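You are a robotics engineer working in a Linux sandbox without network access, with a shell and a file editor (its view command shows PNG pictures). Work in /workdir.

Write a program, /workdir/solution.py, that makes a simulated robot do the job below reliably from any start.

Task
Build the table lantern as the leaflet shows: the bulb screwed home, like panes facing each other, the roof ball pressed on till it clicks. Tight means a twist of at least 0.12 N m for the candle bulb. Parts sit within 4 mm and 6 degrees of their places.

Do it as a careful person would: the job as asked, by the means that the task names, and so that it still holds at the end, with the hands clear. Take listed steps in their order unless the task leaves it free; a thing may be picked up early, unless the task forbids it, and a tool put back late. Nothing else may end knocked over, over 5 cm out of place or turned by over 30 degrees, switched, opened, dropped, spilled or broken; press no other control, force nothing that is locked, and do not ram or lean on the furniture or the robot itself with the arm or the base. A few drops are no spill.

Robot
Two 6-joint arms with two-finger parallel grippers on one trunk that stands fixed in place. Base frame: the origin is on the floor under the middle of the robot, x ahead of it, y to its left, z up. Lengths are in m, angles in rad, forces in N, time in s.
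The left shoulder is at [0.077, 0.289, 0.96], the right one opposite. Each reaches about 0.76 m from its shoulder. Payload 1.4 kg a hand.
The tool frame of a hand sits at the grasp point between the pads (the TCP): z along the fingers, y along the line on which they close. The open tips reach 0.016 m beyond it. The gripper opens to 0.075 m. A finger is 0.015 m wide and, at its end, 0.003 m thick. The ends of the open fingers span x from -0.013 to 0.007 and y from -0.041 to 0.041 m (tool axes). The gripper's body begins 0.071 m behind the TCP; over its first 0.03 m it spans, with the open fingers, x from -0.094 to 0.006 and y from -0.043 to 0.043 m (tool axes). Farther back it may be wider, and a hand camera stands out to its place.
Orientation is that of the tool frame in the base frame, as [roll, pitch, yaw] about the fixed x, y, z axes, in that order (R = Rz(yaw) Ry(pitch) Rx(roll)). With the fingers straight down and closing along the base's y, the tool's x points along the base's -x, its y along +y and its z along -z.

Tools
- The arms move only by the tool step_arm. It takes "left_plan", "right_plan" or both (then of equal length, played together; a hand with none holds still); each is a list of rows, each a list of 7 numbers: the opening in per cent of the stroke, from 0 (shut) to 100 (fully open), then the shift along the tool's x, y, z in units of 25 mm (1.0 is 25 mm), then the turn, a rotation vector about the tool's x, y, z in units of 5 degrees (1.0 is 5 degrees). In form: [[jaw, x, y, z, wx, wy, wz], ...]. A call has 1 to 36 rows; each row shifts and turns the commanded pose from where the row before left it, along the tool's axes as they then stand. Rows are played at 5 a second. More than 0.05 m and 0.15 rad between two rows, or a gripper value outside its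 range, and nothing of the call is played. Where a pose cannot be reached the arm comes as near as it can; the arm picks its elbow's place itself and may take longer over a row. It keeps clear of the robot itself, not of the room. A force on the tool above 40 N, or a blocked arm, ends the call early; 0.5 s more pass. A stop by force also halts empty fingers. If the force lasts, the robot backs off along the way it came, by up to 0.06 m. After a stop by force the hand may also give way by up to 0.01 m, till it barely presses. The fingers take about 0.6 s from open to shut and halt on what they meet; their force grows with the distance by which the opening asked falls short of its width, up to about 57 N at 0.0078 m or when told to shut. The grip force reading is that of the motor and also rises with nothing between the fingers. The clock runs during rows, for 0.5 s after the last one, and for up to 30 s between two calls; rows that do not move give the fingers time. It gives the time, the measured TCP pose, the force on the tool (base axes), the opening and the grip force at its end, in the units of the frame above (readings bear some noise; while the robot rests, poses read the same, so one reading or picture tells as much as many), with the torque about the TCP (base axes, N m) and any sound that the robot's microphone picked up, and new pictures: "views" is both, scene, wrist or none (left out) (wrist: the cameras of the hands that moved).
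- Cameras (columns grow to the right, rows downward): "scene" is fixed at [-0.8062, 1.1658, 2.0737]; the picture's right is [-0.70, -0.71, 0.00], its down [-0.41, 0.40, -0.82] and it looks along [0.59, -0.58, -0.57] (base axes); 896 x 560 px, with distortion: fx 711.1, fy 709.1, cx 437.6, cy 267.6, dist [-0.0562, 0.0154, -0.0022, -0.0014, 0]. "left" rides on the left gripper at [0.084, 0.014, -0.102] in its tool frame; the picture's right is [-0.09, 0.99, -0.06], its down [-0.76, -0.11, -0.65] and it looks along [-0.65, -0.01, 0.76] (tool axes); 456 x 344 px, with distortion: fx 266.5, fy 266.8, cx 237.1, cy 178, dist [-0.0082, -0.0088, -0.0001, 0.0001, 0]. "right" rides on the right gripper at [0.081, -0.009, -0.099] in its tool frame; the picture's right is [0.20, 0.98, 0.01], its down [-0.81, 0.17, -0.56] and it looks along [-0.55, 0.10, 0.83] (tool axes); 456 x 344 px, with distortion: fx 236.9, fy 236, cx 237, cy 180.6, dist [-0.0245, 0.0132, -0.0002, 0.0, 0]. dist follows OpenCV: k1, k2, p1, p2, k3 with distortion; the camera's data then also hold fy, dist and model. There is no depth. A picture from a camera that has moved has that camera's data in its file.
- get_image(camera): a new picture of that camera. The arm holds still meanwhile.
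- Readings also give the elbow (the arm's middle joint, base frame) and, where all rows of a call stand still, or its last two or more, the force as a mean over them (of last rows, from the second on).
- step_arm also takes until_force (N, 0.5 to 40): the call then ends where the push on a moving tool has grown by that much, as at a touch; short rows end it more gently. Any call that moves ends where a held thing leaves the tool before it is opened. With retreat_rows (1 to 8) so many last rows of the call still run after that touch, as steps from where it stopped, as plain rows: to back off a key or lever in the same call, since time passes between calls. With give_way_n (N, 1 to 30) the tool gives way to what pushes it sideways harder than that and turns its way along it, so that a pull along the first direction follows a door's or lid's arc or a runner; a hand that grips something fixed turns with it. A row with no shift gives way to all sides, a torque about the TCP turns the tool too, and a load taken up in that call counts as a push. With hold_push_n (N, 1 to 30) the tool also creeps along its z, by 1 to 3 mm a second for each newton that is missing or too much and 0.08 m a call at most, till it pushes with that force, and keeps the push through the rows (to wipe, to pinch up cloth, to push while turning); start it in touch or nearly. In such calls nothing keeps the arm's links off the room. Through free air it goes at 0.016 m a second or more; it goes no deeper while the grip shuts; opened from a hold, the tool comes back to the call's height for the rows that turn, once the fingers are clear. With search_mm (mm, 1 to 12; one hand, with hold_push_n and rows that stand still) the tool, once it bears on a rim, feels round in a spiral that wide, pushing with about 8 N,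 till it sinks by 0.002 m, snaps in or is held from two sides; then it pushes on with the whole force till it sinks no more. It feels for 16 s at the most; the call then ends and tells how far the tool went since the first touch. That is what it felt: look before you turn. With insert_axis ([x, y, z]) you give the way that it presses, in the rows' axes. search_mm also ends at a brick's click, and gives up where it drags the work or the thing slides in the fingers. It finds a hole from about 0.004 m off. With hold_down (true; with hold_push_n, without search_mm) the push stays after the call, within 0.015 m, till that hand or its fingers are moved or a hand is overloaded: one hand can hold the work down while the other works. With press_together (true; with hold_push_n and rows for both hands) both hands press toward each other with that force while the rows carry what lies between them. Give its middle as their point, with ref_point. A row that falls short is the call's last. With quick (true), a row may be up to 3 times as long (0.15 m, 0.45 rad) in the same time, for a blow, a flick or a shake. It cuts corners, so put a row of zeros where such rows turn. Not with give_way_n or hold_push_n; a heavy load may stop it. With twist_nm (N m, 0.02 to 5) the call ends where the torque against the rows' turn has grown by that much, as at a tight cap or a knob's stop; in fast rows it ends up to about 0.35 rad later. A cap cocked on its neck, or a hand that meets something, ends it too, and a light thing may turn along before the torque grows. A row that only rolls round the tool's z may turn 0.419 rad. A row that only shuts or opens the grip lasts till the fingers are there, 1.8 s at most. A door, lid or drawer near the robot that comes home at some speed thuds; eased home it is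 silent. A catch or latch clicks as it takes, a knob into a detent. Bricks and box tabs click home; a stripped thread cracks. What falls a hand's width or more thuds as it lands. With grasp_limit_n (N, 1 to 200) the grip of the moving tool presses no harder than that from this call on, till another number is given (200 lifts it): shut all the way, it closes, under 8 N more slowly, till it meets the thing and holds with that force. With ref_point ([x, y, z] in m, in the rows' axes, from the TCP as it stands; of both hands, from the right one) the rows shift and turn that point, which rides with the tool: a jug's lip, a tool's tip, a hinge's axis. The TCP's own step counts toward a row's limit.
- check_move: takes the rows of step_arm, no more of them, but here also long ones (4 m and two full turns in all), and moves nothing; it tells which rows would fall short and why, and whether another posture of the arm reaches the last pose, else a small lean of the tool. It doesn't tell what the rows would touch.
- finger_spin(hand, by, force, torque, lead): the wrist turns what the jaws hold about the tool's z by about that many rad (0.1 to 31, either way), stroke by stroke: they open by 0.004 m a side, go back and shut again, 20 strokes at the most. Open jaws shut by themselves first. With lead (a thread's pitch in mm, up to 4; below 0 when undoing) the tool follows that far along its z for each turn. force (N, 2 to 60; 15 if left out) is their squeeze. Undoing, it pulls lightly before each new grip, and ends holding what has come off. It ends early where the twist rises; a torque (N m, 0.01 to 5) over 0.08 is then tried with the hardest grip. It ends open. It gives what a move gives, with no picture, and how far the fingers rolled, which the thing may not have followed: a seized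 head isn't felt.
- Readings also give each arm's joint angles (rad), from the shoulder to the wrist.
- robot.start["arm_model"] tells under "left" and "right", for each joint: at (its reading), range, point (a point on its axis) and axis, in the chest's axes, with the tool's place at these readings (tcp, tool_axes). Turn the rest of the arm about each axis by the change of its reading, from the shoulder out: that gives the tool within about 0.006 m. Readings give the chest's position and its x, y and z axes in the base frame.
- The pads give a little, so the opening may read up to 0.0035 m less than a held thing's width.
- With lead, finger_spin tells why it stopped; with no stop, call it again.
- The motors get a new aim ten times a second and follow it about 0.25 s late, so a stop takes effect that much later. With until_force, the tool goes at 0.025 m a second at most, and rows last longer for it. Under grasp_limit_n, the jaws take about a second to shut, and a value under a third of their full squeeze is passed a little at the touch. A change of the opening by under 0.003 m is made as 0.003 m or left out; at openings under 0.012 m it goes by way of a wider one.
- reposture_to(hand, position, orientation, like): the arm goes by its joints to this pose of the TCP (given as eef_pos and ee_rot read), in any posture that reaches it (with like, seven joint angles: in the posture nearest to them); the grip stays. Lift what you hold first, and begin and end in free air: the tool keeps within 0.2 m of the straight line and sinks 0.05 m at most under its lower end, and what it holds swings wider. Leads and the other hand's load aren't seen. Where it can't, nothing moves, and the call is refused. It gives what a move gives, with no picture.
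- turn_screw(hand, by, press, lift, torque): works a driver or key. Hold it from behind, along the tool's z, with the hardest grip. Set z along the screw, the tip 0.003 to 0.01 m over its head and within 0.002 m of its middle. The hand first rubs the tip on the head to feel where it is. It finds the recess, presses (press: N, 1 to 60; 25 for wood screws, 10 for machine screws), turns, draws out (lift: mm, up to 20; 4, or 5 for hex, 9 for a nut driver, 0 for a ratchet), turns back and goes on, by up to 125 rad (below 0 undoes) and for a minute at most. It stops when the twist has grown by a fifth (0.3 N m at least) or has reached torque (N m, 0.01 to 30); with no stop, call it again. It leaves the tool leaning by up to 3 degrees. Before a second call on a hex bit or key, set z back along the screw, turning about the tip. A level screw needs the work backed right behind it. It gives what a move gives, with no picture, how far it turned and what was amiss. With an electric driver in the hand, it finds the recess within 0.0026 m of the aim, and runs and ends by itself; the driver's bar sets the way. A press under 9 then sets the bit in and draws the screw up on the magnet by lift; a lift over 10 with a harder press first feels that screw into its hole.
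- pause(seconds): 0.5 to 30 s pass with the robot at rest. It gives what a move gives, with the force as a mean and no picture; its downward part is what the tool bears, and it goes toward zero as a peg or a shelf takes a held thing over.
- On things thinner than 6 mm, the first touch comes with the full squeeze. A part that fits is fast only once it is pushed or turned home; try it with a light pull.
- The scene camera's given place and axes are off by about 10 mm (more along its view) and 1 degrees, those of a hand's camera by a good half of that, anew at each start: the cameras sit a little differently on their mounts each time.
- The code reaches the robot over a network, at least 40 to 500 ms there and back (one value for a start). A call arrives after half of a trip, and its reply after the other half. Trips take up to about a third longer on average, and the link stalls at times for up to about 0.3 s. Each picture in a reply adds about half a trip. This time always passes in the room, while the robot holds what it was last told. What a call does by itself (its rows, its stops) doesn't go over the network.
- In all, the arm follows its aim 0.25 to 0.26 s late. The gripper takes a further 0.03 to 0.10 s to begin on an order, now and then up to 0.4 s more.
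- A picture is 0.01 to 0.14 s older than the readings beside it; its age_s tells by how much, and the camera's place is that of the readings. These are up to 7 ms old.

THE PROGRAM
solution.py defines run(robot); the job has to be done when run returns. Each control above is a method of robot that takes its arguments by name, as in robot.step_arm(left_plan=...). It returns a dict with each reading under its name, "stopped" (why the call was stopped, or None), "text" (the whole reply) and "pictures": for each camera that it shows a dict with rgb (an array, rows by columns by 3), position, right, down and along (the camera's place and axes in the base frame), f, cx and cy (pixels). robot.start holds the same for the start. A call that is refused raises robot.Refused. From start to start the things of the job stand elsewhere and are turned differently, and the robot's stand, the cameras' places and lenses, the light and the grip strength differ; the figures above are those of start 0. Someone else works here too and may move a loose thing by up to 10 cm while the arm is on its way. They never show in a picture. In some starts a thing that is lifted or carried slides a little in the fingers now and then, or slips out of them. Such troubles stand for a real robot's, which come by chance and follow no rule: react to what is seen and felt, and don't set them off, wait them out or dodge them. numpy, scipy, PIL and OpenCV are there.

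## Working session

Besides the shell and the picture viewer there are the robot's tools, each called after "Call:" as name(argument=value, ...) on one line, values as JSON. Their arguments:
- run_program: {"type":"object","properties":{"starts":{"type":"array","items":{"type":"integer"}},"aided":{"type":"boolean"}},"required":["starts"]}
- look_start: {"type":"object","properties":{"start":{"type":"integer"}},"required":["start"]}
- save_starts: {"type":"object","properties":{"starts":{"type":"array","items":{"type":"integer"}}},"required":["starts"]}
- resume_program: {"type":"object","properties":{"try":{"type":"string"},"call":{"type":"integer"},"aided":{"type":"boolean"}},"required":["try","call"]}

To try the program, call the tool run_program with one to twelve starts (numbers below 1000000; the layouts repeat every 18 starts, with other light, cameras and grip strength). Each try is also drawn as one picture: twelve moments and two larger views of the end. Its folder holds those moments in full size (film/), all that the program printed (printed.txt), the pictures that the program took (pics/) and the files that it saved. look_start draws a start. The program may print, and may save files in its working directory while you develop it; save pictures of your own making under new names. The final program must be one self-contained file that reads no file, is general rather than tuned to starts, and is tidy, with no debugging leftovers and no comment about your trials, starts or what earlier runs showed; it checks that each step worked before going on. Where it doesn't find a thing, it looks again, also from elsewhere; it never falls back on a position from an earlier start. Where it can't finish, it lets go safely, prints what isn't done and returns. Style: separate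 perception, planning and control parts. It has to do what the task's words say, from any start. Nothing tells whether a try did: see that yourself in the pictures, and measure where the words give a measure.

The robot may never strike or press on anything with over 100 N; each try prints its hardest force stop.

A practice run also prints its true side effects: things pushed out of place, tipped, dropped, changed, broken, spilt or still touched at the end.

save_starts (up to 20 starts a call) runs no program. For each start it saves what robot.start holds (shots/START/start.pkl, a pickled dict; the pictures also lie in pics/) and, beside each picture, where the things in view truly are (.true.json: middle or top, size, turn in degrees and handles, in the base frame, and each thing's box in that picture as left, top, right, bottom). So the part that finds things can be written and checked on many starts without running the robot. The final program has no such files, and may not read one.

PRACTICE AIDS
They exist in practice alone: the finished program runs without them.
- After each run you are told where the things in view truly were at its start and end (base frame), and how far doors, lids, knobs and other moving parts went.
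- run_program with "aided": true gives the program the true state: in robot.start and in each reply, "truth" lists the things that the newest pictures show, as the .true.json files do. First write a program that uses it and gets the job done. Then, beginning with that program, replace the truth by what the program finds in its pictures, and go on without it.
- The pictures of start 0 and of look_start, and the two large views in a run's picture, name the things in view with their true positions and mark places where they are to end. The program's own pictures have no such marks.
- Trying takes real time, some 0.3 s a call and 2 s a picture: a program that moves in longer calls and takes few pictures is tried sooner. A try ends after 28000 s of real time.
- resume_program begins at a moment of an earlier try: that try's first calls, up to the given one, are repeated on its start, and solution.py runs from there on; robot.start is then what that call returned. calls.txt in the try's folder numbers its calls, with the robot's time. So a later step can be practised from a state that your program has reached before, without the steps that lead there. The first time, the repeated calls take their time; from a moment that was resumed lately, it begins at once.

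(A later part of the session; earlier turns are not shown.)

```bash
cd /workdir && cat src/45_handling.py src/50_job.py
```

```text
class Lookout:
    """Carries the hand cameras to where they see what is needed."""

    # For the left hand, mirrored for the right: x, y, z, heading and tilt in degrees.
    OVERVIEWS = [(0.28, 0.12, 1.03, -40, 10), (0.30, 0.02, 0.98, 10, 0), (0.28, 0.2, 1.03, -20, 10),
                 (0.22, 0.36, 0.99, -20, 10), (0.40, 0.3, 1.0, -70, 0), (0.40, 0.34, 1.03, -100, -35)]
    FURTHER_VIEWS = [(0.3, 0.14, 0.99, -25, 0), (0.4, 0.07, 0.98, -50, 10), (0.47, 0.12, 0.98, -10, 22),
                     (0.44, 0.22, 0.97, -85, 0), (0.42, 0.3, 0.99, 0, 8)]

    def __init__(self, drive):
        self.drive, self.world = drive, drive.world

    def look(self, side, *focus):
        """Takes a picture into the estimate; tells which of the things in focus aren't there."""
        self.picture = self.drive.picture(side)
        matches = observe(self.world, self.picture, focus)
        return [body for body in focus if missing(body, matches[body])]

    def sweep(self, views):
        """Pictures of the bench from above, by both hands in turn."""
        series = []
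        for side, sign in zip(SIDES, (1, -1)):
            arm = self.world.arms[side]
            self.drive.park(other_side(side))
            for number, (x, y, z, heading, tilt) in enumerate(views):
                view = shift(x, sign * y, z) @ attitude(sign * heading * DEG, tilt * DEG)
                view = eased(arm, view, view, 12 * DEG)
                if Space(self.world, side).clearance(self.drive.posture(side, view)[None]) > 0.01:
                    self.drive.travel(side, view)
                    self.look(side)
                    series.append((number, side, self.picture))
            self.drive.park(side)
        return [picture for _, _, picture in sorted(series)]

    def aim(self, side, points, elevation, near, unlike=(), sinking=0.0):
        """Brings a camera to bear on some points; tells whether that was possible."""
        view = plan_view(self.world, side, points, elevation, unlike, near, sinking)
        if view is not None:
            self.drive.travel(side, view)
        return view is not None

    def eye(self, side):
        return self.world.pose(self.world.arms[side].camera)[:3, 3]

    def free_sides(self, body):
        """The empty hands, beginning with the one nearer to a thing."""
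        order = np.argsort(arm_distances(self.world, self.world.pose(body)))
        return [SIDES[i] for i in order if not self.world.held_by(SIDES[i])]

    def close_ups(self, body, radius, near):
        """Pictures from several sides of the table around where a thing was last seen."""
        x, y, _ = self.world.pose(body)[:3, 3]
        ring = (shift(x, y, self.world.table_height(x, y) + 0.01) @ ALL_ROUND[::3] @ shift(radius))[:, :3, 3]
        pictures, eyes = [], []
        for side in self.free_sides(body):
            if len(pictures) < 3:
                self.drive.park(other_side(side))
                for elevation in (55, 55, 85)[len(pictures):]:
                    if self.aim(side, ring, elevation * DEG, near, eyes):
                        self.look(side)
                        pictures.append(self.picture)
                        eyes.append(self.eye(side))
        return pictures

    def examine(self, ball):
        """Sees from close by which way the ball points."""
        for _ in range(2):
            ball.lost = True
            search = Search(self.world, self.close_ups(ball, 0.015, 0.17))
            if search.pictures and search.choose(ball, search.ball_places(ball), ROLLING, 0.56):
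                return
            self.find(ball)
        raise Setback("it is not clear which way the ball points")

    def find(self, body):
        """Looks for a thing: close by at first, then all over the bench."""
        body.lost, pictures = True, []
        for views in (None, self.OVERVIEWS, self.FURTHER_VIEWS):
            pictures += self.sweep(views) if views else self.close_ups(body, 0.08, 0.28)
            if pictures and locate(Search(self.world, pictures), body):
                return self.world.note_ground(body)
        raise Setback("the %s was not found" % body.kind)

    def survey(self):
        """Finds the kit on the bench."""
        search = Search(self.world, [])
        for views in (self.OVERVIEWS, self.FURTHER_VIEWS):
            search.pictures[:0] = self.sweep(views)
            blank = self.world.snapshot()
            for picture in search.each(search.pictures[:4]):
                self.world.try_fit(picture, self.world.arms[picture.side].fingers)
            if find_large_things(search):
                refine_kit(search)
                if locate(search, self.world.one("ball")):
                    self.world.note_ground(self.world.one("ball"))
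                return
            self.world.restore(blank)
        raise Setback("not all of the kit was found")

    def inspect(self, post):
        """Looks at a post from more sides till it is clear which faces have its grooves."""
        world, eyes = self.world, []
        faces = apply(QUARTER_TURNS, [(POST_HALF, 0, z) for z in (60, 90, 120)]) * world.scale
        for side in np.repeat(self.free_sides(post), 2):
            certainty, pose = groove_certainty(post), world.pose(post)
            if certainty.min() > 2 or world.holder(post):
                break
            self.drive.park(other_side(side))
            known_side = apply(pose, np.eye(3))[certainty.argmax()]
            points = apply(pose, np.concatenate(faces[certainty.argmin()::2]))
            if self.aim(side, points, 25 * DEG, 0.17, [known_side] * 2 + eyes[-1:]):
                self.look(side)
                eyes.append(self.eye(side))
        turn_to_grooves(world, post)


class Handling:
    """Takes parts up, carries them and sets them in their seats."""

    PRESS = 30              # N
    TWIST = 0.2             # N m, safely above what counts as tight
    PLAY = {"bulb": (5, 9), "ball": (5, 9), "pane": (6, 5)}     # mm and degrees, in the seat
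    WEIGHTS = {"plinth": 9.0, "frame": 1.0, "roof": 1.0}        # N at the nominal size

    def __init__(self, lookout):
        self.lookout, self.drive, self.world = lookout, lookout.drive, lookout.world

    def reach_around(self, body, side, grasp):
        """Brings the open fingers around a part, making sure on the way that it is still there."""
        world, drive, arm = self.world, self.drive, self.world.arms[side]

        def aim():
            return pose_to_grasp(world, body) @ grasp.pose

        def entry():
            """The aim, centred on the part even if that leans."""
            return pose_to_grasp(world, body, grasp.pose) @ grasp.pose

        drive.park(other_side(side))
        planned = entry()
        drive.travel(side, standoff(arm, planned, grasp.depth), grasp.width + JAW_GAP)
        gone = self.lookout.look(side, body)
        if gone or body not in world.placed() or distance(entry(), planned) > 0.014:
            body.lost = bool(gone)
            raise Setback("the %s is no longer where it was" % body.kind)
        drive.settle(side, standoff(arm, entry(), grasp.depth), 3.5 * MM)
        clear = drive.tool(side)
        try:
            drive.glide(side, entry())
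            self.lookout.look(side, body)
            if distance(drive.tool(side), entry()) > 0.012 + grasp.depth / 4:
                raise Setback("the fingers do not get around the %s" % body.kind)
            drive.settle(side, shift(z=-2 * MM * (body.kind == "ball")) @ aim(), 1.3 * MM)
        except Setback:
            drive.glide(side, clear)
            self.unsettle(body)
            raise

    def back_off(self, side, width, depth):
        self.drive.set_jaws(side, width + 0.012)
        self.drive.glide(side, standoff(self.world.arms[side], self.drive.tool(side), depth))

    def grip(self, body, side, grasp):
        self.reach_around(body, side, grasp)
        width = self.drive.set_jaws(side, 0, 15 if body.kind == "bulb" else 200)
        if not max(grasp.width - 5 * MM, 0.6 * MM) < width < grasp.width + 2.5 * MM:
            self.back_off(side, max(width, grasp.width), grasp.depth)
            body.lost = True
            raise Setback("the jaws shut to %.1f mm on the %s" % (width / MM, body.kind))

    def pick(self, body, side, grasp):
        world, drive, arm = self.world, self.drive, self.world.arms[side]
        self.grip(body, side, grasp)
        offset = to_vector(invert(drive.tool(side)) @ pose_to_grasp(world, body) @ grasp.pose)
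        body.origin, body.grasp = Seat(body.parent, body.local, body.depth, 0), grasp._replace(width=arm.width)
        world.put(body, arm.hand, from_vector(offset * (1, 0, 1, 0, 1, 0)) @ invert(grasp.pose), sliding(body))
        drive.bear(side, sum(self.WEIGHTS.get(part.kind, 0.2) for part in world.family(body)) * (world.scale / MM) ** 3)
        lift = shift(z=body.depth * world.scale + LIFT)
        drive.hoist(side, eased(arm, lift @ drive.tool(side), lift @ world.pose(body), SLOT_PLAY))
        self.unsettle(body.origin.parent)
        self.check_hold(body)

    def unsettle(self, body):
        """After a touch, the thing that a body stands in may have shifted on the table."""
        for thing in body.chain():
            if self.world.lies_loose(thing):
                self.world.loosen(thing, spread(1.5, 0, 0, 1))

    def feel_hold(self, body):
        """Makes sure by the jaws' opening that a part is still between them."""
        side = self.world.holder(body)
        if self.world.arms[side].width < 0.45 * body.grasp.width:
            self.drive.bear(side, 0)
            self.world.hand_over(body, self.world.table)
            if distance_across(self.world.pose(body), self.world.pose_on(*body.origin[:2])) < 0.02:
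                self.world.put(body, *body.origin[:2], np.zeros(6))
            body.lost = True
            raise Setback("the %s slipped out of the fingers" % body.kind)

    def check_hold(self, body):
        """Sees how a part now lies in the fingers."""
        self.feel_hold(body)
        self.world.loosen(body, sliding(body) / 2)
        self.lookout.look(self.world.holder(body), body)

    def place(self, body, seat, whim):
        """Carries a held part to a seat and lowers it all the way in."""
        world, drive, side = self.world, self.drive, self.world.holder(body)
        mouth, eyes = seat.depth * world.scale, [side]

        def part_at(height):
            return shift(z=height) @ world.pose_on(seat.parent, seat.local)

        def move_to(height, speed=0.04):
            drive.glide(side, part_at(height) @ invert(body.local), speed)
            self.feel_hold(body)

        def is_below(height):
            return (world.pose(body) - part_at(height))[2, 3] < 0

        def sink_to(height, tolerance, speed):
            for beyond in (4 * MM, 9 * MM):
                if not is_below(height + tolerance):
                    move_to(height - beyond, speed)
            return is_below(height + tolerance)

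        drive.park(other_side(side))
        drive.travel(side, part_at(mouth + HOVER) @ invert(body.local))
        self.check_hold(body)
        if not seat.depth:
            drive.settle(side, part_at(HOVER) @ invert(body.local), 6 * MM)
        elif self.watch(other_side(side), body, part_at(mouth), mouth, whim):
            eyes.append(other_side(side))
        matters = seat.parent.chain() if seat.depth else set(world.bodies) - set(world.family(body))
        if any(thing.lost for thing in matters):
            raise Setback("something has been moved where the %s is to go" % body.kind)
        try:
            self.check_grooves(body)
            if seat.depth:
                self.thread(body, lambda height: part_at(mouth + height), eyes)
            self.check_grooves(body)
            if mouth > 0.05 and not all(sink_to(height, 6 * MM, 0.04) for height in (mouth - 0.022, 0.018)):
                raise Setback("the %s jams on its way in" % body.kind)
            for cameras in (eyes[:1], eyes):
                sink_to(0, 1.5 * MM, 0.025)
                world.loosen(body, sliding(body) * len(cameras) / 2)
                for eye in cameras:
                    self.lookout.look(eye, body)
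                centred = not seat.depth or distance_across(world.pose(body), part_at(0)) < (5 + whim / 2) * MM
                if centred and is_below(harmless_drop(mouth) + whim * MM / 2):
                    return
            raise Setback("the %s does not go all the way down" % body.kind)
        except Setback:
            if world.holder(body):
                drive.hoist(side, part_at(mouth + HOVER) @ invert(body.local))
                world.loosen(body, sliding(body))
            raise
        finally:
            self.unsettle(seat.parent)

    def check_grooves(self, body):
        if body.kind == "post" and turn_to_grooves(self.world, body):
            raise Setback("the post's grooves face another way")

    def watch(self, side, body, mouth, sinking, whim):
        """Has the free hand's camera look at where a part is to go in."""
        points, elevation = {"pane": ([(42, 0, 3), (-42, 0, 3), (0, 0, 20)], 25),
                             "frame": (np.c_[CORNERS * 64, [8] * 4], 10),
                             "roof": (np.c_[CORNERS * 64, [8] * 4], 10),
                             "ball": ([(0, 0, 2), (0, 0, 10)], 15)}.get(body.kind, ([(0, 0, 3), (0, 0, 10)], 30))
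        points = np.concatenate(apply(np.array([mouth, self.world.pose(body)]), np.array(points) * self.world.scale))
        if not self.lookout.aim(side, points, (elevation + 10 * np.sin(whim)) * DEG, 0.19 + 0.02 * (whim % 3),
                                [self.lookout.eye(other_side(side))], sinking + HOVER):
            return False
        self.lookout.look(side, body)
        return True

    def thread(self, body, part_at, eyes):
        """Gets a part into the mouth of its seat.

        Friction lets the arm repeat a stroke well only if every joint moves in it, so the stroke has
        a slight spin. It is first rehearsed in the air, seen by the cameras and corrected; where it
        then lands on the rim, the next one is trimmed by the miss.
        """
        world, drive, side = self.world, self.drive, self.world.holder(body)
        arm, run_up, sink = world.arms[side], HOVER - 6 * MM, 6 * MM
        play = {"bulb": 1.8, "ball": 1.0}.get(body.kind, 0.5) * MM

        def way(spin, heights, offset):
            poses = [offset @ part_at(height) @ from_vector(np.r_[0, 0, 0, spin * height / run_up])
                     for height in heights]
            return np.array([arm.reading_for(joints) for joints in drive.posture(side, poses @ invert(body.local))])

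        def liveliness(spin):
            start, end = way(spin, [run_up, 0], shift(z=sink))
            in_range = arm.kinematics.room(start) > 0.01
            return np.nan_to_num(min((abs(end - start) / drive.LAG).min(), 4.5)) - 10 * norm(spin) + 9 * in_range

        def stroke(bottom, offset):
            aims = way(spin, np.arange(run_up, bottom - MM, -2 * MM), offset) + lead
            drive.send(side, np.r_[np.linspace(drive.aims[side], aims[0], 5)[1:], aims, aims[-1:]])
            self.feel_hold(body)

        spin = max(np.array(grid(*[np.linspace(-0.04, 0.04, 5)] * 3)).T, key=liveliness)
        start, end = way(spin, [run_up, 0], shift())
        lead = np.sign(end - start) * drive.LAG + drive.bias(side, arm.joints)
        trim = np.zeros(2)
        for attempt in range(9):
            aside = play * np.sqrt(max(attempt - 1, 0)) * turn("z", 2.4 * attempt)[:2, 0]
            stroke(0, shift(*aside + trim, sink))
            for eye in eyes:
                self.lookout.look(eye, body)
            lead += (way(spin, [0], shift(*aside + trim, sink))[0] - arm.joints) * max(0.8 / (attempt + 1), 0.3)
            stroke(-sink, shift(*aside + trim))
            *miss, height = (world.pose(body) - part_at(0))[:3, 3]
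            if height < -0.55 * sink:
                return
            trim += 0.65 * np.clip(aside - miss, -3 * MM, 3 * MM)
            world.loosen(body, sliding(body) / 3)
            self.unsettle(world.one("plinth"))
        raise Setback("the %s does not go in" % body.kind)

    def release(self, body, seat):
        """Lets go of a part in its seat; tells whether the cameras then see it sit there."""
        world, drive, side = self.world, self.drive, self.world.holder(body)
        drive.bear(side, 0)
        world.hand_over(body, seat.parent)
        body.depth = seat.depth
        if seat.parent is world.table:
            world.put(body, world.table, shift(*(body.local - seat.local)[:2, 3]) @ seat.local, ON_TABLE / 2)
        else:
            world.loosen(body, spread(1, 1, 1, 1))
        self.back_off(side, body.grasp.width, body.grasp.depth)
        return self.sits(body, seat, [side, other_side(side)] if seat.depth else [side])

    def sits(self, body, seat, eyes):
        body.lost = all([self.lookout.look(eye, body) for eye in eyes])
        error = invert(self.world.pose_on(seat.parent, seat.local)) @ self.world.pose(body)
        gap, lean = self.PLAY.get(body.kind, (3.5, 3)) if seat.depth else (25, 30)
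        return not body.lost and norm(error[:3, 3]) < gap * MM and lean_of(error) < lean * DEG

    def abandon(self, body):
        """Lowers a part where it was taken from, till it rests there, and lets go."""
        world, drive, side = self.world, self.drive, self.world.holder(body)
        home = world.pose_on(body.origin.parent, body.origin.local) @ invert(body.local)
        above = shift(z=body.origin.depth * world.scale + LIFT) @ home
        drive.travel(side, eased(world.arms[side], above, above @ body.local, 2 * SLOT_PLAY))
        drive.glide(side, home, 0.025)
        self.release(body, body.origin)

    def press_home(self, body, whim):
        """Takes hold of a seated part from above and presses it down."""
        plan = plan_press(self.world, body, whim)
        self.grip(body, plan.side, plan.grasp)
        self.drive.push(plan.side, self.PRESS + 2 * min(whim, 3))
        self.back_off(plan.side, plan.grasp.width, plan.grasp.depth)
        self.unsettle(body)
        self.world.loosen(body, spread(1, 2, 1, 1))
        self.lookout.look(plan.side, body)

    def screw_home(self, bulb, whim):
        """Turns the bulb, stroke by stroke, till it twice withstands the twist."""
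        world, drive, plinth = self.world, self.drive, bulb.parent
        side, (first, last) = plan_strokes(world, bulb, whim)
        width, stops = 2 * BULB_RADIUS * world.scale, 0

        def grip_at(heading):
            waist = world.pose_on(plinth, shift(z=BULB_TIGHT + BULB_WAIST + 1))[:3, 3]
            return shift(*waist) @ attitude(heading, 0)

        def stroke(start, end):
            """Tells how firmly the bulb resisted: 1 if it stopped the hand, 2 if the plinth turned along."""
            drive.settle(side, grip_at(start), 2.5 * MM)
            gripped, yaw = drive.set_jaws(side, 0, 13) > 0.8 * width, yaw_of(world.pose(plinth))
            drive.glide(side, grip_at(end), twist_nm=self.TWIST)
            stopped = "torque" in (drive.reply["stopped"] or "")
            drive.set_jaws(side, width + 0.014)
            drive.glide(side, grip_at(first))
            self.unsettle(bulb)
            self.lookout.look(side, plinth)
            return gripped * (2 if wrap(yaw - yaw_of(world.pose(plinth))) > 5 * DEG else stopped)

        grasp = Grasp(invert(pose_to_grasp(world, bulb)) @ grip_at(first), width, BULB_GRIP_DEPTH, 0)
        self.reach_around(bulb, side, grasp)
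        for _ in range(int(24 / (first - last))):
            resistance = stroke(first, last)
            stops = stops + resistance if resistance else 0
            if stops >= 2:
                break
        self.back_off(side, width, grasp.depth)
        world.put(bulb, plinth, shift(z=BULB_TIGHT + 1), spread(0.5, 3, 1, 0))
        bulb.lost = bool(self.lookout.look(side, bulb))
        if stops < 2:
            raise Setback("the bulb turns without getting tight")
        if bulb.local[2, 3] > BULB_TIGHT + 3.5:
            drive.glide(side, grip_at(first))
            drive.glide(side, grip_at(last))
            stroke(last, first)
            self.back_off(side, width, grasp.depth)
            raise Setback("the bulb stuck before it was home and has been turned back")


# ==================================================================================================
# The job
# ==================================================================================================

class Job:
    """The leaflet's steps. Each begins from the present state, so it can be taken up again."""

    ATTEMPTS = 10

    def __init__(self, robot):
        self.robot, self.world = robot, World(robot.start)
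        self.drive = Drive(robot, self.world)
        self.lookout = Lookout(self.drive)
        self.handling = Handling(self.lookout)
        self.attempt = 0
        lay_out_kit(self.world)

    def steps(self):
        yield "finding the kit", self.lookout.survey
        yield "setting the plinth within reach", self.set_plinth
        yield "screwing the bulb home", self.fit_bulb
        for number in range(1, 5):
            yield "post %d" % number, self.fit_post
        for colour, number in itertools.product(("amber", "green"), (1, 2)):
            yield "%s pane %d" % (colour, number), functools.partial(self.fit_next, "pane", colour)
        yield "the top frame", functools.partial(self.fit_next, "frame")
        yield "the roof", functools.partial(self.fit_next, "roof")
        yield "pressing the roof ball on", self.fit_ball

    def run(self):
        steps = list(self.steps())
        while steps and self.persist(*steps[0]):
            steps.pop(0)
        self.persist("clearing the hands", self.clear_hands)
        print("Not done: " + ", ".join(name for name, _ in steps) if steps else "The lantern is built.")

    def persist(self, name, step):
        for self.attempt in range(self.ATTEMPTS):
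            try:
                step()
                return True
            except (Setback, self.robot.Refused) as setback:
                print("%s: %s" % (name, setback))
        return False

    def held(self):
        return [body for body in self.world.bodies if body.in_kit and self.world.holder(body)]

    def take_stock(self):
        """Makes sure of what the hands hold, and finds what has gone missing."""
        world, frame = self.world, self.world.one("frame")
        for body in self.held():
            self.handling.feel_hold(body)
        for body in sorted(world.bodies, key=lambda body: sum(link.depth > 0 for link in body.chain())):
            if body.lost and world.table in body.chain():
                self.lookout.find(body)
            if body.kind == "post" and not body.seated:
                turn_to_grooves(world, body)
        if frame.parent is world.table and frame.local[2, 3] > PLINTH_TOP * world.scale / 2:
            world.hand_over(frame, world.one("plinth"))

    def put_away(self, body):
        self.bring(body, rests_for(self.world, body) + [body.origin._replace(cost=2)])

    def bring(self, body, goals, press=False):
        """Moves a part to one of the goal seats, putting it down on the way where it needs a new grasp."""
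        for other in set(self.held()) - {body}:
            self.put_away(other)
        for _ in range(8):
            if body.kind == "ball" and body.parent is self.world.table:
                self.lookout.examine(body)
            plan = plan_transfer(self.world, body, goals, self.attempt / 2)
            if not self.world.holder(body):
                self.handling.pick(body, plan.side, plan.grasp)
                continue
            arrived = any(plan.seat is goal for goal in goals)
            self.handling.place(body, plan.seat, self.attempt)
            pressed = press and arrived and lean_of(self.drive.tool(plan.side)) > np.pi - STEEP
            if pressed:
                self.drive.push(plan.side, self.handling.PRESS)
            if self.handling.release(body, plan.seat) and arrived:
                body.fast = pressed
                return plan.seat
            if arrived or body.lost:
                break
        raise Setback("the %s does not sit where it should" % body.kind)

    def set_plinth(self):
        """Sets the plinth where both arms can work on the whole lantern, clearing that place first."""
        world, plinth, frame = self.world, self.world.one("plinth"), self.world.one("frame")
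        self.take_stock()
        if not plinth.seated:
            site, in_the_way = plan_site(world)
            for body in set(self.held()) - {plinth} or in_the_way:
                on_plinth = [Seat(plinth, pose, 0, 0) for pose in QUARTER_TURNS @ shift(z=PLINTH_TOP)]
                self.bring(body, spare_places(world, body, site) or on_plinth * (body is frame))
            self.bring(plinth, table_seats(world, plinth, [site], [0]))
            plinth.seated = True
        if frame.parent is not world.table:
            self.bring(frame, spare_places(world, frame))
        ball = world.one("ball")
        if world.holder(ball) or not stays_in_reach(world, ball, [ball.local])[0]:
            seats = spare_places(world, ball)
            seats = list(itertools.compress(seats, stays_in_reach(world, ball, [seat.local for seat in seats])))
            if np.isfinite(cheapest(plan_transfers(world, ball, seats)).cost):
                self.bring(ball, seats)

    def fit_next(self, kind, colour=None):
        """Sets the next part of a kind in its seat."""
        self.take_stock()
        bodies = [body for body in self.world.all(kind) if body.colour == colour and not body.seated]
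        bodies = [body for body in bodies if "rack" not in body.parent.kind] or bodies
        body, favourite = next_part(self.world, bodies) if len(bodies) > 1 else (bodies[0], None)
        goals = [seat._replace(cost=float(favourite is not None and not np.allclose(seat.local, favourite.local)))
                 for seat in final_seats(self.world, body)]
        if self.world.holder(body) and self.attempt % 3 == 2:
            self.put_away(body)
        seat = self.bring(body, goals, press=kind == "post")
        if kind not in ROUND_KINDS:
            self.world.put(body, seat.parent, seat.local, spread(0.6, 0.3, 0.3, 0.7))
        body.seated = True

    def fit_bulb(self):
        bulb = self.world.one("bulb")
        self.take_stock()
        if not bulb.seated:
            self.fit_next("bulb")
        self.handling.screw_home(bulb, self.attempt)

    def fit_post(self):
        posts = self.world.all("post")
        self.take_stock()
        if all(post.seated == post.fast for post in posts):
            for post in posts:
                if not post.seated:
                    self.lookout.inspect(post)
            self.fit_next("post")
        for post in posts:
            if post.seated and not post.fast:
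                self.handling.press_home(post, self.attempt)
                post.fast = post.local[2, 3] < POST_SEAT + 2 + self.attempt / 2
                if not post.fast:
                    raise Setback("the post still stands proud")

    def fit_ball(self):
        ball = self.world.one("ball")
        self.take_stock()
        if not ball.seated:
            self.drive.clicked = False
            self.fit_next("ball")
        if not self.drive.clicked:
            self.handling.press_home(ball, self.attempt)
        if not self.drive.clicked:
            raise Setback("the ball did not click")

    def clear_hands(self):
        """Puts down whatever is still held and parks both arms."""
        for body in self.held():
            self.handling.feel_hold(body)
            if self.attempt < self.ATTEMPTS - 3:
                self.put_away(body)
            else:
                self.handling.abandon(body)
        for side in SIDES:
            self.drive.park(side)


def run(robot):
    Job(robot).run()
```

```bash
cd /workdir && cat src/30_planning.py
```

```text
# ==================================================================================================
# Planning
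# ==================================================================================================

STROKE = 0.075
SHUT = 0.004            # the opening at which empty jaws travel
JAW_GAP = 0.018         # how much wider than a part the jaws open
LIFT = 0.012            # how far a part is lifted clear of its seat
HOVER = 0.018           # how far above its seat's mouth a part is lined up
SLOT_PLAY = 4 * DEG     # how far a part may lean while it is drawn out
STEEP = 25 * DEG        # the greatest tilt at which the hand presses a part home
BULB_GRIP_DEPTH = 0.04
REGRASP_COST = 3.0
SHELF_FRONT = 0.16      # the front edge of the shelf on which the arms stand
MARGINS = np.array([1.5, 4, 8, 14, 24]) * MM
HAND_POINTS = np.r_[SHAPES["hand"].surface(13), SHAPES["camera mount"].surface(11)] * MM
FINGER_POINTS = SHAPES["finger+"].surface(6) * MM
LINK_POINTS = {2: Shape().block((0, 270), (-35, 35), (20, 95)).surface(45) * MM,
               3: Shape().block((-35, 115), (-42, 42), (-40, 100)).surface(35) * MM}


def hand_points(*widths):
    fingers = [(FINGER_POINTS + (0, width / 2, 0)) * (1, sign, 1)
               for width in widths for sign in (1, -1)]
    return np.concatenate([HAND_POINTS] + fingers)


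def arm_points(arm, joints, tool_points):
    frames = arm.kinematics.frames(joints)
    return np.concatenate([apply(frames[-1], tool_points)]
                          + [apply(frames[i], points) for i, points in LINK_POINTS.items()], -2)


class Relief:
    """A height map of the bench. Beyond the surveyed ground it rises, as anything may stand there."""

    CELL, ORIGIN, SHAPE = 2 * MM, np.array([-0.2, -0.9]), (600, 900)

    def __init__(self, world, ignore=()):
        self.x, self.y = np.indices(self.SHAPE) * self.CELL + self.ORIGIN[:, None, None]
        self.table = world.table_height(self.x, self.y)
        self.heights = self.table + 0.17
        if len(world.ground):
            self.ground = self.cover(world.ground)
            near = self.cover(np.r_[world.ground, [(-0.2, -0.6), (-0.2, 0.6), (0.2, -0.5), (0.2, 0.5)]])
            self.heights = (self.table + np.clip(1.3 * (self.distance_from(self.ground) - 0.04), 0, 0.1)
                            + np.clip(1.3 * (self.distance_from(near) - 0.1), 0, 0.17))
        for body in world.bodies:
            if world.table in body.chain() and not set(body.chain()) & set(ignore):
                self.draw(body.shape, world.pose(body), world.unit_of(body))
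        self.levels = None

    def cells(self, points):
        cells = np.round((points[..., :2] - self.ORIGIN) / self.CELL).astype(np.int32)
        return np.clip(cells, 0, np.array(self.SHAPE, np.int32) - 1)

    def cover(self, points):
        hull = cv2.convexHull(self.cells(points)[:, ::-1].copy())
        return cv2.fillConvexPoly(np.zeros(self.SHAPE, np.uint8), hull, 1)

    def distance_from(self, area):
        return cv2.distanceTransform(np.uint8(area == 0), cv2.DIST_L2, 3) * self.CELL

    def footing(self, points):
        """For each set of points, the gap to the nearest thing and the overhang over the known ground."""
        cells = self.cells(points) @ (self.SHAPE[1], 1)
        gaps = self.distance_from((self.heights > self.table + 3 * MM) | (self.x < SHELF_FRONT + 0.02))
        overhangs = self.distance_from(self.ground) - self.distance_from(1 - self.ground)
        return gaps.ravel()[cells].min(-1), overhangs.ravel()[cells].max(-1)

    def draw(self, shape, pose, size):
        for corners, planes in zip(shape.corners, shape.solids):
            points = apply(pose, corners * size)
            under = np.nonzero(self.cover(points))
            normals = planes[:, :3] @ pose[:3, :3].T
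            offsets = planes[:, 3] * size - normals @ pose[:3, 3]
            roofs = normals[:, 2] > 0.3
            tops = -(np.c_[self.x[under], self.y[under]] @ normals[roofs, :2].T + offsets[roofs])
            tops = np.minimum((tops / normals[roofs, 2]).min(1), points[:, 2].max())
            self.heights[under] = np.maximum(self.heights[under], tops)
        self.levels = None
        return self

    def clearance(self, points):
        """For each set of points, the largest of the margins that all of them keep."""
        if self.levels is None:
            self.levels = []
            for margin in MARGINS:
                grown = cv2.dilate(self.heights.astype(np.float32), disc(int(margin / self.CELL + 0.3)))
                self.levels.append(grown.ravel() + margin)
        cells = self.cells(points) @ (self.SHAPE[1], 1)
        return np.max([margin * (points[..., 2] > level[cells]).all(-1)
                       for margin, level in zip(MARGINS, self.levels)], 0)


class Space:
    """Where one arm may go, with the other arm standing where it is or sinking from there."""

    def __init__(self, world, side, ignore=(), alone=False, sinking=0.0, opening=SHUT):
        self.arm, self.relief, held = world.arms[side], Relief(world, ignore), world.held_by(side)
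        self.opening = self.arm.width if held else opening
        self.points = self.tool_points(world, self.arm, self.opening)
        self.tray = held.local if held and len(world.family(held)) > 1 else None     # has to stay level
        other = world.arms[other_side(side)]
        points = arm_points(other, other.true_joints(), self.tool_points(world, other, other.width))
        swept = points - np.arange(0, sinking + 0.02, 0.03)[:, None, None] * UP
        self.other = None if alone else cKDTree(swept.reshape(-1, 3))

    @staticmethod
    def tool_points(world, arm, opening):
        to_tool = invert(world.pose(arm.hand))
        load = [apply(to_tool @ world.pose(body), body.shape.surface(8) * world.scale)
                for body in world.family(arm.hand) if body.in_kit]
        return np.concatenate([hand_points(*{arm.width, opening})] + load)

    def gaps(self, joints, tool_points=None):
        """For each posture the gaps to the bench, the other arm, the robot's body and the joint limits."""
        joints = np.nan_to_num(joints, nan=9)
        tool_points = self.points if tool_points is None else tool_points
        points = arm_points(self.arm, joints, tool_points)
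        x, y, z = points[:, :len(tool_points):4].T
        shelf = np.max([x - SHELF_FRONT, abs(y) - 0.41, abs(z - 0.83) - 0.04], 0) - 5 * MM
        trunk = np.maximum(x - 0.1, abs(y) - 0.12)
        base = np.hypot(x - self.arm.kinematics.base[0], y - self.arm.kinematics.base[1]) - 0.075
        robot = np.min([shelf, trunk, base], axis=(0, 1))
        other = self.other.query(points[:, ::9], distance_upper_bound=0.08)[0].min(1) - 0.04 if self.other else robot
        room = self.arm.room(joints)
        if self.tray is not None:
            room = np.minimum(room, 11 * DEG - lean_of(self.arm.kinematics.forward(joints) @ self.tray))
        gaps = np.c_[self.relief.clearance(points), other, robot, room]
        return np.minimum(gaps, 0.03)

    def clearance(self, joints, tool_points=None):
        return self.gaps(joints, tool_points).min(1)

    def route(self, start, goal):
        """Joint waypoints of a free way; near its two ends it may be as tight as they are."""
        ends = np.array([start, goal])
        tightness = self.gaps(ends)
        if tightness[1].min() <= 0 and self.clearance(ends[1:], hand_points(self.opening)) <= 0:
            raise Setback("the %s arm cannot get to its goal" % self.arm.side)

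        def free(a, b):
            way = np.linspace(a, b, int(joint_distance(a, b) / 0.01) + 3)[1:]
            away = joint_distance(way[:, None], ends)[..., None] - slack
            needed = np.min(np.minimum(tightness, 0.6 * tightness) + 0.2 * away, 1)
            return (self.gaps(way) >= np.minimum(needed, margin)).all()

        for margin, slack, effort in ((0.02, 0, 100), (0.02, 0.01, 300), (0.012, 0.02, 500),
                                      (0.007, 0.03, 1500), (0.0015, 0.05, 1500)):
            way = (next((arch for arch in self.arches(ends) if all(map(free, arch, arch[1:]))), None)
                   or self.explore(start, goal, free, effort))
            if way:
                break
        else:
            raise Setback("there is no free way for the %s arm" % self.arm.side)
        waypoints = [start]
        while len(way) > 1:
            way = way[next((i for i in range(len(way) - 1, 1, -1) if free(way[0], way[i])), 1):]
            waypoints.append(way[0])
        return waypoints

    def arches(self, ends):
        """The direct way, then ever higher ones that rise straight up from one end and drop to the other."""
        yield list(ends)
        tools = self.arm.kinematics.forward(ends)
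        heights = tools[:, 2, 3]
        for level in np.arange(heights.min() + 0.025, heights.max() + 0.22, 0.025):
            raised = shift(z=np.maximum(level - heights, 0)) @ tools
            over = self.arm.kinematics.inverse(eased(self.arm, raised, raised, 36 * DEG))
            if (self.arm.room(over) > 0).all() and abs(over - ends).max() < 1.5:
                yield [ends[0], *over, ends[1]]

    def explore(self, start, goal, free, effort):
        """Grows a random tree from either end till they meet, by long strides and by nudges of the tool."""
        random, kinematics = np.random.default_rng(0), self.arm.kinematics
        trees = [[[start]], [[goal]]]
        for count in range(effort):
            tree, other = trees[count % 2], trees[1 - count % 2]
            if count % 4 < 2:
                width = min(0.12 + count / 300, 0.9)
                aim = (start + (goal - start) * random.random()
                       + width * (random.normal(size=6) - (0, 1, 0.3, 0, 0, 0)))
                branch = min(tree, key=lambda way: joint_distance(way[-1], aim))
                stride = min(1, random.uniform(0.03, 0.25) / joint_distance(branch[-1], aim))
                step = branch[-1] + (aim - branch[-1]) * stride
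            else:
                branch = tree[int(len(tree) * random.random() ** 0.5)]
                tool = kinematics.forward(branch[-1]) @ from_vector(random.normal(size=6) * spread(0, 0, 4, 8))
                step = kinematics.inverse(shift(*random.normal((0, 0, 0.03), (0.02, 0.02, 0.04))) @ tool)
            if self.arm.room(step) > 0 and free(branch[-1], step):
                tree.append(branch + [step])
                rest = min(other, key=lambda way: joint_distance(way[-1], step))
                if free(step, rest[-1]):
                    return (tree[-1] + rest[::-1])[::-1 if count % 2 else 1]
        return None


def joint_distance(a, b):
    """Roughly how far the hand travels between two postures, in m."""
    return norm((a - b) * (0.5, 0.5, 0.4, 0.3, 0.25, 0.15), axis=-1)


Grasp = namedtuple("Grasp", "pose width depth cost")
Seat = namedtuple("Seat", "parent local depth cost")
Transfer = namedtuple("Transfer", "cost side grasp seat")


def grasp_table(kind, scale):
    """Tool poses in the part's axes (kit mm), with the width, the depth of the grasp and a cost."""
    squares, all_round = np.arange(4) * QUARTER, np.arange(24) * 15 * DEG
    if kind == "plinth":
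        heading, tilt = grid(all_round, np.arange(0, 50, 10) * DEG)
        return shift(z=HOLDER_TOP - 7) @ attitude(heading, tilt), 30, 10, 0.5 * tilt
    if kind == "bulb":
        heading, tilt = grid(all_round, np.arange(-20, 80, 10) * DEG)
        return shift(z=BULB_WAIST) @ attitude(heading, tilt), 2 * BULB_RADIUS, 39, abs(tilt)
    if kind == "post":
        z, heading, tilt = grid([124, 108], squares, np.arange(-60, 80, 7.5) * DEG)
        cost = 2 * (tilt - 0.1) ** 2 + abs(z - 112) / 60 + 0.7 * (abs(tilt) > STEEP)
        return shift(z=z) @ attitude(heading, tilt), 2 * POST_HALF, POST_LENGTH - z, cost
    if kind == "pane":
        x, depth, heading, tilt = grid([-20, -10, 0, 10, 20], [14, 26, 38], [0, np.pi],
                                       np.arange(-45, 65, 7.5) * DEG)
        cost = 1.5 * (tilt - 0.2) ** 2 + (x / 25) ** 2 + abs(depth - 26) / 60
        return shift(x, 0, PANE_HEIGHT - depth) @ attitude(heading, tilt), 3, depth / np.cos(tilt), cost
    if kind == "frame":
        bar, along, flip, tilt = grid(squares, [-15, 0, 15], [-QUARTER, QUARTER], np.arange(-30, 50, 5) * DEG)
        z = (3 + 16 * np.cos(tilt) + 7 * abs(np.sin(tilt))) * MM / scale
        spot = turn("z", bar) @ shift((FRAME_HALF + FRAME_INNER) / 2, along, z)
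        return spot @ attitude(flip, tilt), 28, 14, 2 * (tilt - 0.2) ** 2 + abs(along) / 50
    if kind == "roof":
        heading, tilt = grid(squares, np.arange(-30, 65, 5) * DEG)
        return shift(z=VENT_TOP + 2) @ attitude(heading, tilt), 2 * VENT_HALF, 14, 2 * (tilt - 0.2) ** 2
    endwise, ahead, heading, tilt = grid([0, 1], [6, 13], [0, np.pi], np.arange(-180, 180, 5) * DEG)
    middle = shift(z=BALL_MIDDLE - 4 * endwise) @ turn("x", endwise * QUARTER)
    poses = middle @ attitude(heading, tilt) @ shift(1.5, 0, -ahead * MM / scale)
    return poses, 2 * BALL_RADIUS + 8 * endwise, 8, endwise + ahead / 15


@functools.lru_cache(maxsize=None)
def grasps_on(kind, scale):
    """All grasps that leave a part clear of the gripper's body, as arrays and in m."""
    poses, *columns = grasp_table(kind, scale)
    poses[:, :3, 3] *= scale
    x, y, z = apply(invert(poses), SHAPES[kind].surface(12) * scale).T
    free = ~((z < -0.06) & (abs(x) < 0.115) & (abs(y) < 0.047)).any(0)
    width, depth, cost = (np.broadcast_to(column, free.shape)[free] for column in columns)
    return Grasp(poses[free], width * scale, depth * scale, cost)


def pose_to_grasp(world, body, pivot=np.eye(4)):
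    """A part's pose; one that only leans in its slot is taken as set upright about the pivot."""
    pose = world.pose(body)
    upright = turn("z", yaw_of(pose))
    return shift(*((pose - upright) @ pivot)[:3, 3]) @ upright if lean_of(pose) < 8 * DEG else pose


def eased(arm, tools, pivots, most):
    """Tool poses, leaned outward about the pivots as far as the wrist's range asks, up to most."""
    x, y, z = pivots[..., :3, 3].T
    hinge = shift(x, y, z) @ turn("z", np.arctan2(y - arm.kinematics.base[1], x - arm.kinematics.base[0]))
    notch = hinge @ turn("y", -most / 4) @ invert(hinge)
    for _ in range(4 if most else 0):
        tight = arm.room(arm.kinematics.inverse(tools)) < 0.08
        tools = np.where(tight[..., None, None], notch @ tools, tools)
    return tools


def standoff(arm, tools, depth):
    """Where the open hand is just clear of the part that it grasps at these tool poses."""
    back = tools @ shift(z=-depth - 0.024)
    return eased(arm, back, back, 10 * DEG)


def access_cost(space, places, rises, grasps, wanted=True, play=0.0, least_room=0.05):
    """For each pose of a part and each grasp: how awkward or tight it is; infinite if impossible."""
    arm, points = space.arm, hand_points(grasps.width.max() + JAW_GAP)
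    cost = np.full((len(places), len(grasps.pose)), np.inf)
    pairs = np.argwhere(np.broadcast_to(wanted, cost.shape))
    pairs = pairs[arm.room(arm.kinematics.inverse(places[pairs[:, 0]] @ grasps.pose[pairs[:, 1]])) > least_room]
    for first in range(0, len(pairs), 400):
        place, grasp = pairs[first:first + 400].T
        tools = places[place] @ grasps.pose[grasp]
        lift = shift(z=rises[place])
        joints = arm.kinematics.inverse(np.array([tools, standoff(arm, tools, grasps.depth[grasp]),
                                                  eased(arm, lift @ tools, lift @ places[place], play)]))
        room = np.where(np.ptp(joints, axis=0).max(-1) < 1.3, arm.room(joints).min(0), -1)
        able = room > least_room
        clearance = space.clearance(joints[0, able], points)
        clearance[clearance > 0] *= space.clearance(joints[1, able][clearance > 0], points) > 3 * MM
        cost[place[able], grasp[able]] = np.where(
            clearance > 0, 0.1 / np.clip(room[able], 0.05, 0.4) + 3 * MM / np.maximum(clearance, MM), np.inf)
    return cost


def ways_to_take(world, space, body, grasps):
    """Each grasp in the part's present axes, and the cost of taking the part up with it."""
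    spins = ALL_ROUND if body.kind == "ball" else ALL_ROUND[:1]
    places = pose_to_grasp(world, body, grasps.pose.mean(0)) @ spins
    rises = np.full(len(places), body.depth * world.scale + LIFT)
    cost = access_cost(space, places, rises, grasps, play=SLOT_PLAY)
    return grasps._replace(pose=spins[cost.argmin(0)] @ grasps.pose, cost=grasps.cost + cost.min(0))


def variety(poses, whim):
    """An arbitrary cost of up to whim for each pose, so that a new attempt differs from the last."""
    return whim * np.sin(poses[:, :3, 0] @ (3, 5, 7) * whim) ** 2


def harmless_drop(depth):
    """From how high above the bottom of a seat this deep a part may be let go."""
    return np.where(depth, np.clip(depth / 3, 3 * MM, 0.012), 0.012)


def plan_transfers(world, body, goals, rests=(), whim=0.0):
    """For each goal and rest, the best way to move a part there, with the cost of going on to a goal."""
    seats, holder = list(goals) + list(rests), world.holder(body)
    mouths = np.array([seat.depth for seat in seats]) * world.scale
    leeway = harmless_drop(mouths) * bool(holder)
    places = shift(z=leeway) @ np.reshape([world.pose_on(seat.parent, seat.local) for seat in seats], (-1, 4, 4))
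    rises = mouths + HOVER - leeway
    grasps = grasps_on(body.kind, round(world.scale, 6))
    spaces = {side: Space(world, side, [body], alone=True) for side in SIDES}
    to_go = np.array([seat.cost for seat in seats], float)
    if rests:
        access = np.hstack([access_cost(space, places, rises, grasps, least_room=0.07) + grasps.cost / 2
                            for space in spaces.values()])
        charges, to_go[len(goals):] = to_go[len(goals):] + REGRASP_COST, np.inf
        for _ in range(2):
            to_go[len(goals):] = charges + (access[len(goals):] + (access + to_go[:, None]).min(0)).min(1)
    options = []
    for side in [holder] if holder else SIDES:
        if holder:
            ways = Grasp(invert(body.local)[None], *np.array([[world.arms[side].width - 6 * MM], [0], [0]]))
        else:
            ways = ways_to_take(world, spaces[side], body, grasps)
        cost = ways.cost + to_go[:, None] + variety(ways.pose, whim)
        cost += access_cost(spaces[side], places, rises, ways, np.isfinite(cost), least_room=0.015 if holder else 0.05)
        options.append([Transfer(row.min(), side, Grasp(*(column[row.argmin()] for column in ways)), seat)
                        for row, seat in zip(cost, seats)])
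    return [cheapest(choices) for choices in zip(*options)]


def cheapest(options):
    return min(options, key=lambda option: option.cost, default=Transfer(np.inf, None, None, None))


def plan_transfer(world, body, goals, whim=0.0):
    """The next move that brings a part to one of the goals, by way of a rest if need be."""
    plan = cheapest(plan_transfers(world, body, goals, whim=whim))
    if plan.cost > 2 * REGRASP_COST:
        plan = cheapest(plan_transfers(world, body, goals, rests_for(world, body), whim))
    if np.isinf(plan.cost):
        raise Setback("neither arm can bring the %s to its place" % body.kind)
    return plan


def plan_press(world, body, whim):
    """The arm and the grasp for pressing a seated part straight down."""
    options = []
    for side in SIDES:
        space = Space(world, side, [body], alone=True)
        ways = ways_to_take(world, space, body, grasps_on(body.kind, round(world.scale, 6)))
        cost = ways.cost + 10 * (np.pi - lean_of(ways.pose)) ** 2 + variety(ways.pose, whim / 2)
        options.append(Transfer(cost.min(), side, Grasp(*(column[cost.argmin()] for column in ways)), None))
    if np.isinf(cheapest(options).cost):
        raise Setback("neither arm can press the %s" % body.kind)
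    return cheapest(options)


def plan_strokes(world, bulb, whim):
    """The arm for screwing the bulb in, and the headings at which each stroke begins and ends."""
    best, waist = (np.inf, None, None), shift(*world.pose_on(bulb, shift(z=BULB_WAIST))[:3, 3])
    for side, arm in world.arms.items():
        out = waist[:3, 3] - arm.kinematics.base
        headings = np.arctan2(out[1], out[0]) + np.arange(110, -111, -10) * DEG
        grips, space = waist @ attitude(headings, 0), Space(world, side, [bulb], alone=True)
        around, above = (space.clearance(arm.kinematics.inverse(tools), hand_points(0.05))
                         for tools in (grips, standoff(arm, grips, BULB_GRIP_DEPTH)))
        for first, last in itertools.combinations(range(len(headings)), 2):
            span, gap = headings[first] - headings[last], min(*around[first:last + 1], above[first])
            cost = (2 / span + 6 * MM / max(gap, 1e-9) + norm(out[:2]) + 0.01 * abs(first + last - len(headings))
                    + whim * np.sin(whim * (headings[first] + (side == "left"))) ** 2)
            if span < 2.5 and gap > 0 and cost < best[0]:
                best = cost, side, headings[[first, last]]
    if not best[1]:
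        raise Setback("neither arm can turn the bulb")
    return best[1:]


def free_seats(world, body, parent, poses, depth):
    """Those of the poses on a parent in which no other part of the kind sits."""
    taken = [other.local for other in world.all(body.kind, parent) if other is not body]
    return [Seat(parent, pose, depth, 0.0) for pose in poses
            if all(distance_across(pose, other) > 15 for other in taken)]


def final_seats(world, body):
    """Where a part may go in the lantern; a pane only ever faces one of its own colour."""
    parent, poses, depth = ASSEMBLY[body.kind]
    parent = world.one(parent)
    for other in world.all("pane", parent) if body.kind == "pane" else ():
        if other is not body:
            opposite = norm((poses + other.local)[:, :2, 3], axis=1) < 15
            poses = poses[opposite == (other.colour == body.colour)]
    return free_seats(world, body, parent, poses, depth)


def next_part(world, bodies):
    """Shares the free seats out among like parts; gives the easiest part and its seat."""
    seats = final_seats(world, bodies[0])
    costs = np.array([[plan.cost for plan in plan_transfers(world, body, seats)] for body in bodies])
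    rows, columns = linear_sum_assignment(np.minimum(costs, 3 * REGRASP_COST))
    best = np.argmin(costs[rows, columns])
    if np.isfinite(costs[rows[best], columns[best]]):
        return bodies[rows[best]], seats[columns[best]]
    return min(bodies, key=lambda body: arm_distances(world, world.pose(body)).min()), None


def arm_distances(world, poses):
    return np.array([norm(poses[..., :2, 3] - arm.kinematics.base[:2], axis=-1) for arm in world.arms.values()])


def table_poses(world, body, relief, spacing=0.012):
    """Poses in which a thing lies on the known table and clear of all else, with the gap it keeps."""
    low, high = world.ground.min(0), world.ground.max(0)
    x, y, yaw = grid(np.arange(low[0], high[0], spacing), np.arange(low[1], high[1], spacing),
                     np.arange(0, 0.99, 1 / 12) * period_of(body.kind))
    poses = shift(x, y) @ turn("z", yaw) @ world.metric(LYING_BALL if body.kind == "ball" else np.eye(4))
    footprint = thinned(body.shape.surface(12) * (1, 1, 0), 12) * world.scale
    gaps, overhangs = relief.footing(apply(poses, footprint))
    fits = (gaps > 0.012) & (overhangs < (0.012 if body.kind != "ball" else -0.04))
    return poses[fits], gaps[fits]


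def table_seats(world, body, poses, costs):
    """Seats on the table, in each of the ways round that look alike."""
    alike = turn("z", np.arange(0, 6.28, period_of(body.kind)))
    return [Seat(world.table, pose @ spin, 0, cost) for pose, cost in zip(poses, costs) for spin in alike]


def spare_places(world, body, site=None):
    """A choice of roomy places on the table for a thing, clear of the site where one is given."""
    relief = Relief(world, [body])
    if site is not None:
        relief.draw(SHAPES["plinth"], world.pose_on(world.table, site), 1.15 * world.scale)
    poses, gaps = table_poses(world, body, relief)
    costs = 0.02 / np.minimum(gaps, 0.1) + 3 * abs(arm_distances(world, poses).min(0) - 0.38)
    rows = np.c_[poses[:, :2, 3] / 0.12, yaw_of(poses) / (30 * DEG), np.arange(len(poses))]
    chosen = thinned(rows[np.argsort(costs)], 1)[:132 if body.kind == "ball" else 6, 3].astype(int)
    seats = table_seats(world, body, poses[chosen], costs[chosen])
    home = body.origin if world.holder(body) else body
    if body.kind == "ball" and home.parent is world.table and site is None:
        x, y, _ = apply(home.local, [UP * BALL_MIDDLE * world.scale])[0]
        seats += table_seats(world, body, shift(x, y) @ ALL_ROUND[::2] @ world.metric(LYING_BALL), [0.6] * 12)
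    return seats


def stays_in_reach(world, ball, poses):
    """At which of these poses on the table a hand can still take the ball once the lantern stands."""
    costs = []
    for side in SIDES:
        space = Space(world, side, [body for body in world.bodies if body.kind in ASSEMBLY], alone=True)
        space.relief.draw(SHAPES["lantern"], world.pose(world.one("plinth")), world.scale)
        costs.append(access_cost(space, world.pose_on(world.table, np.reshape(poses, (-1, 4, 4))),
                                 np.full(len(poses), LIFT), grasps_on(ball.kind, round(world.scale, 6))))
    return np.min(costs, axis=(0, 2)) < 2.6


def rests_for(world, body):
    """Where a part can be put down to be taken anew."""
    if body.kind == "post":
        holes = {"plinth": ASSEMBLY["post"][1], "post rack": POST_SLOTS}
        return [seat for kind, poses in holes.items() for spin in QUARTER_TURNS
                for seat in free_seats(world, body, world.one(kind), poses @ spin, PLINTH_TOP - POST_SEAT)]
    if body.kind == "pane":
        return [seat for flip in QUARTER_TURNS[::2]
                for seat in free_seats(world, body, world.one("pane rack"), PANE_SLOTS @ flip, SLOT_DEPTH)]
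    if body.kind == "bulb":
        return free_seats(world, body, world.one("post rack"), BULB_SLOT @ ALL_ROUND, RACK_TOP - BULB_SLOT[2, 3])
    return spare_places(world, body)


def plan_site(world, fixed=()):
    """Where to build, so that both arms reach the lantern's top, and the things that lie there."""
    plinth = world.one("plinth")
    movable = {world.one(kind): cost for kind, cost in (("frame", 0.7), ("ball", 1.5), ("roof", 2.5))
               if world.one(kind) not in fixed and world.one(kind).parent is world.table}
    poses, gaps = table_poses(world, plinth, Relief(world, [plinth, *movable]))
    if not len(poses):
        raise Setback("there is no room for the plinth")
    reaches = arm_distances(world, poses)
    glazier = arm_distances(world, world.pose(world.one("pane rack"))).argmin()
    x, y, _ = (poses[:, :3, 3] - world.arms[SIDES[glazier]].kinematics.base).T
    costs = (((reaches.min(0) - 0.37) / 0.06) ** 2 + (np.maximum(reaches.max(0) - 0.4, 0) / 0.12) ** 2
             + 2 * np.cos(2 * (yaw_of(poses) - np.arctan2(y, x))) ** 2 + 0.02 / gaps)
    in_the_way = {}
    for body, cost in movable.items():
        footprint = thinned(apply(world.pose(body), body.shape.surface(12) * world.scale) * (1, 1, 0), 0.012)
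        nearest = abs(apply(invert(poses), footprint)[..., :2]).max(2).min(1) - PLINTH_HALF * world.scale
        in_the_way[body] = nearest < (0.06 if body.kind == "ball" else 0.012)
        costs += np.where(in_the_way[body], cost, 0.005 / np.maximum(nearest, 0.012))
        spare = table_poses(world, body, Relief(world, [body, plinth] if body.kind == "frame" else [body]))[0]
        corners = apply(spare[::len(spare) // 150 + 1], np.concatenate(body.shape.corners)[::2] * world.scale)
        for i in np.flatnonzero(in_the_way[body]):
            spots = to_local(poses[i], corners)[..., :2]
            if not (np.maximum(spots.min(1), -spots.max(1)) > PLINTH_HALF * world.scale + 0.024).any():
                costs[i] += 20
    best = costs.argmin()
    return poses[best], [body for body in movable if in_the_way[body][best]]


def plan_view(world, side, points, elevation=35 * DEG, unlike=(), near=0.2, sinking=0.0):
    """A free tool pose whose camera shows the points, from another side than the given eyes do."""
    arm, space, target = world.arms[side], Space(world, side, sinking=sinking), points.mean(0)
    heading, tilt, away, across = grid(np.arange(24) * 15 * DEG, np.arange(-10, 70, 10) * DEG,
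                                       near * np.geomspace(0.9, 1.9, 8), [-0.35, 0, 0.35])
    ray = unit(np.c_[np.full(len(across), -0.36), across, np.ones(len(across))])
    tools = shift(*target) @ attitude(heading, tilt) @ shift(
        *(-arm.camera.local[:3, 3] - ray * away[:, None]).T)
    joints = arm.kinematics.inverse(tools)
    eyes = (tools @ arm.camera.local)[:, :3, 3]
    sight = unit(eyes - target)
    cost = (1.5 * away / near + 1.5 * abs(np.arcsin(sight[:, 2]) - elevation) + 0.5 * abs(across)
            + 0.7 * joint_distance(joints, arm.true_joints()))
    for eye in unlike:
        cost += 1.2 * (unit(sight[:, :2]) @ unit((eye - target)[:2])) ** 2
    usable = np.flatnonzero(arm.room(joints) > 0.1)
    usable = usable[np.argsort(cost[usable])]
    best, best_cost = None, np.inf
    for chunk in np.array_split(usable, len(usable) // 100 + 1):
        for i in chunk[space.clearance(joints[chunk]) >= 0.014]:
            if cost[i] > best_cost:
                return best
            seen = world.unhidden(eyes[i], points, world.family(arm.hand) + [world.held_by(other_side(side))]).mean()
            if seen > 0.1 and cost[i] + 4 * (1 - seen) < best_cost:
                best, best_cost = tools[i], cost[i] + 4 * (1 - seen)
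    return best
```

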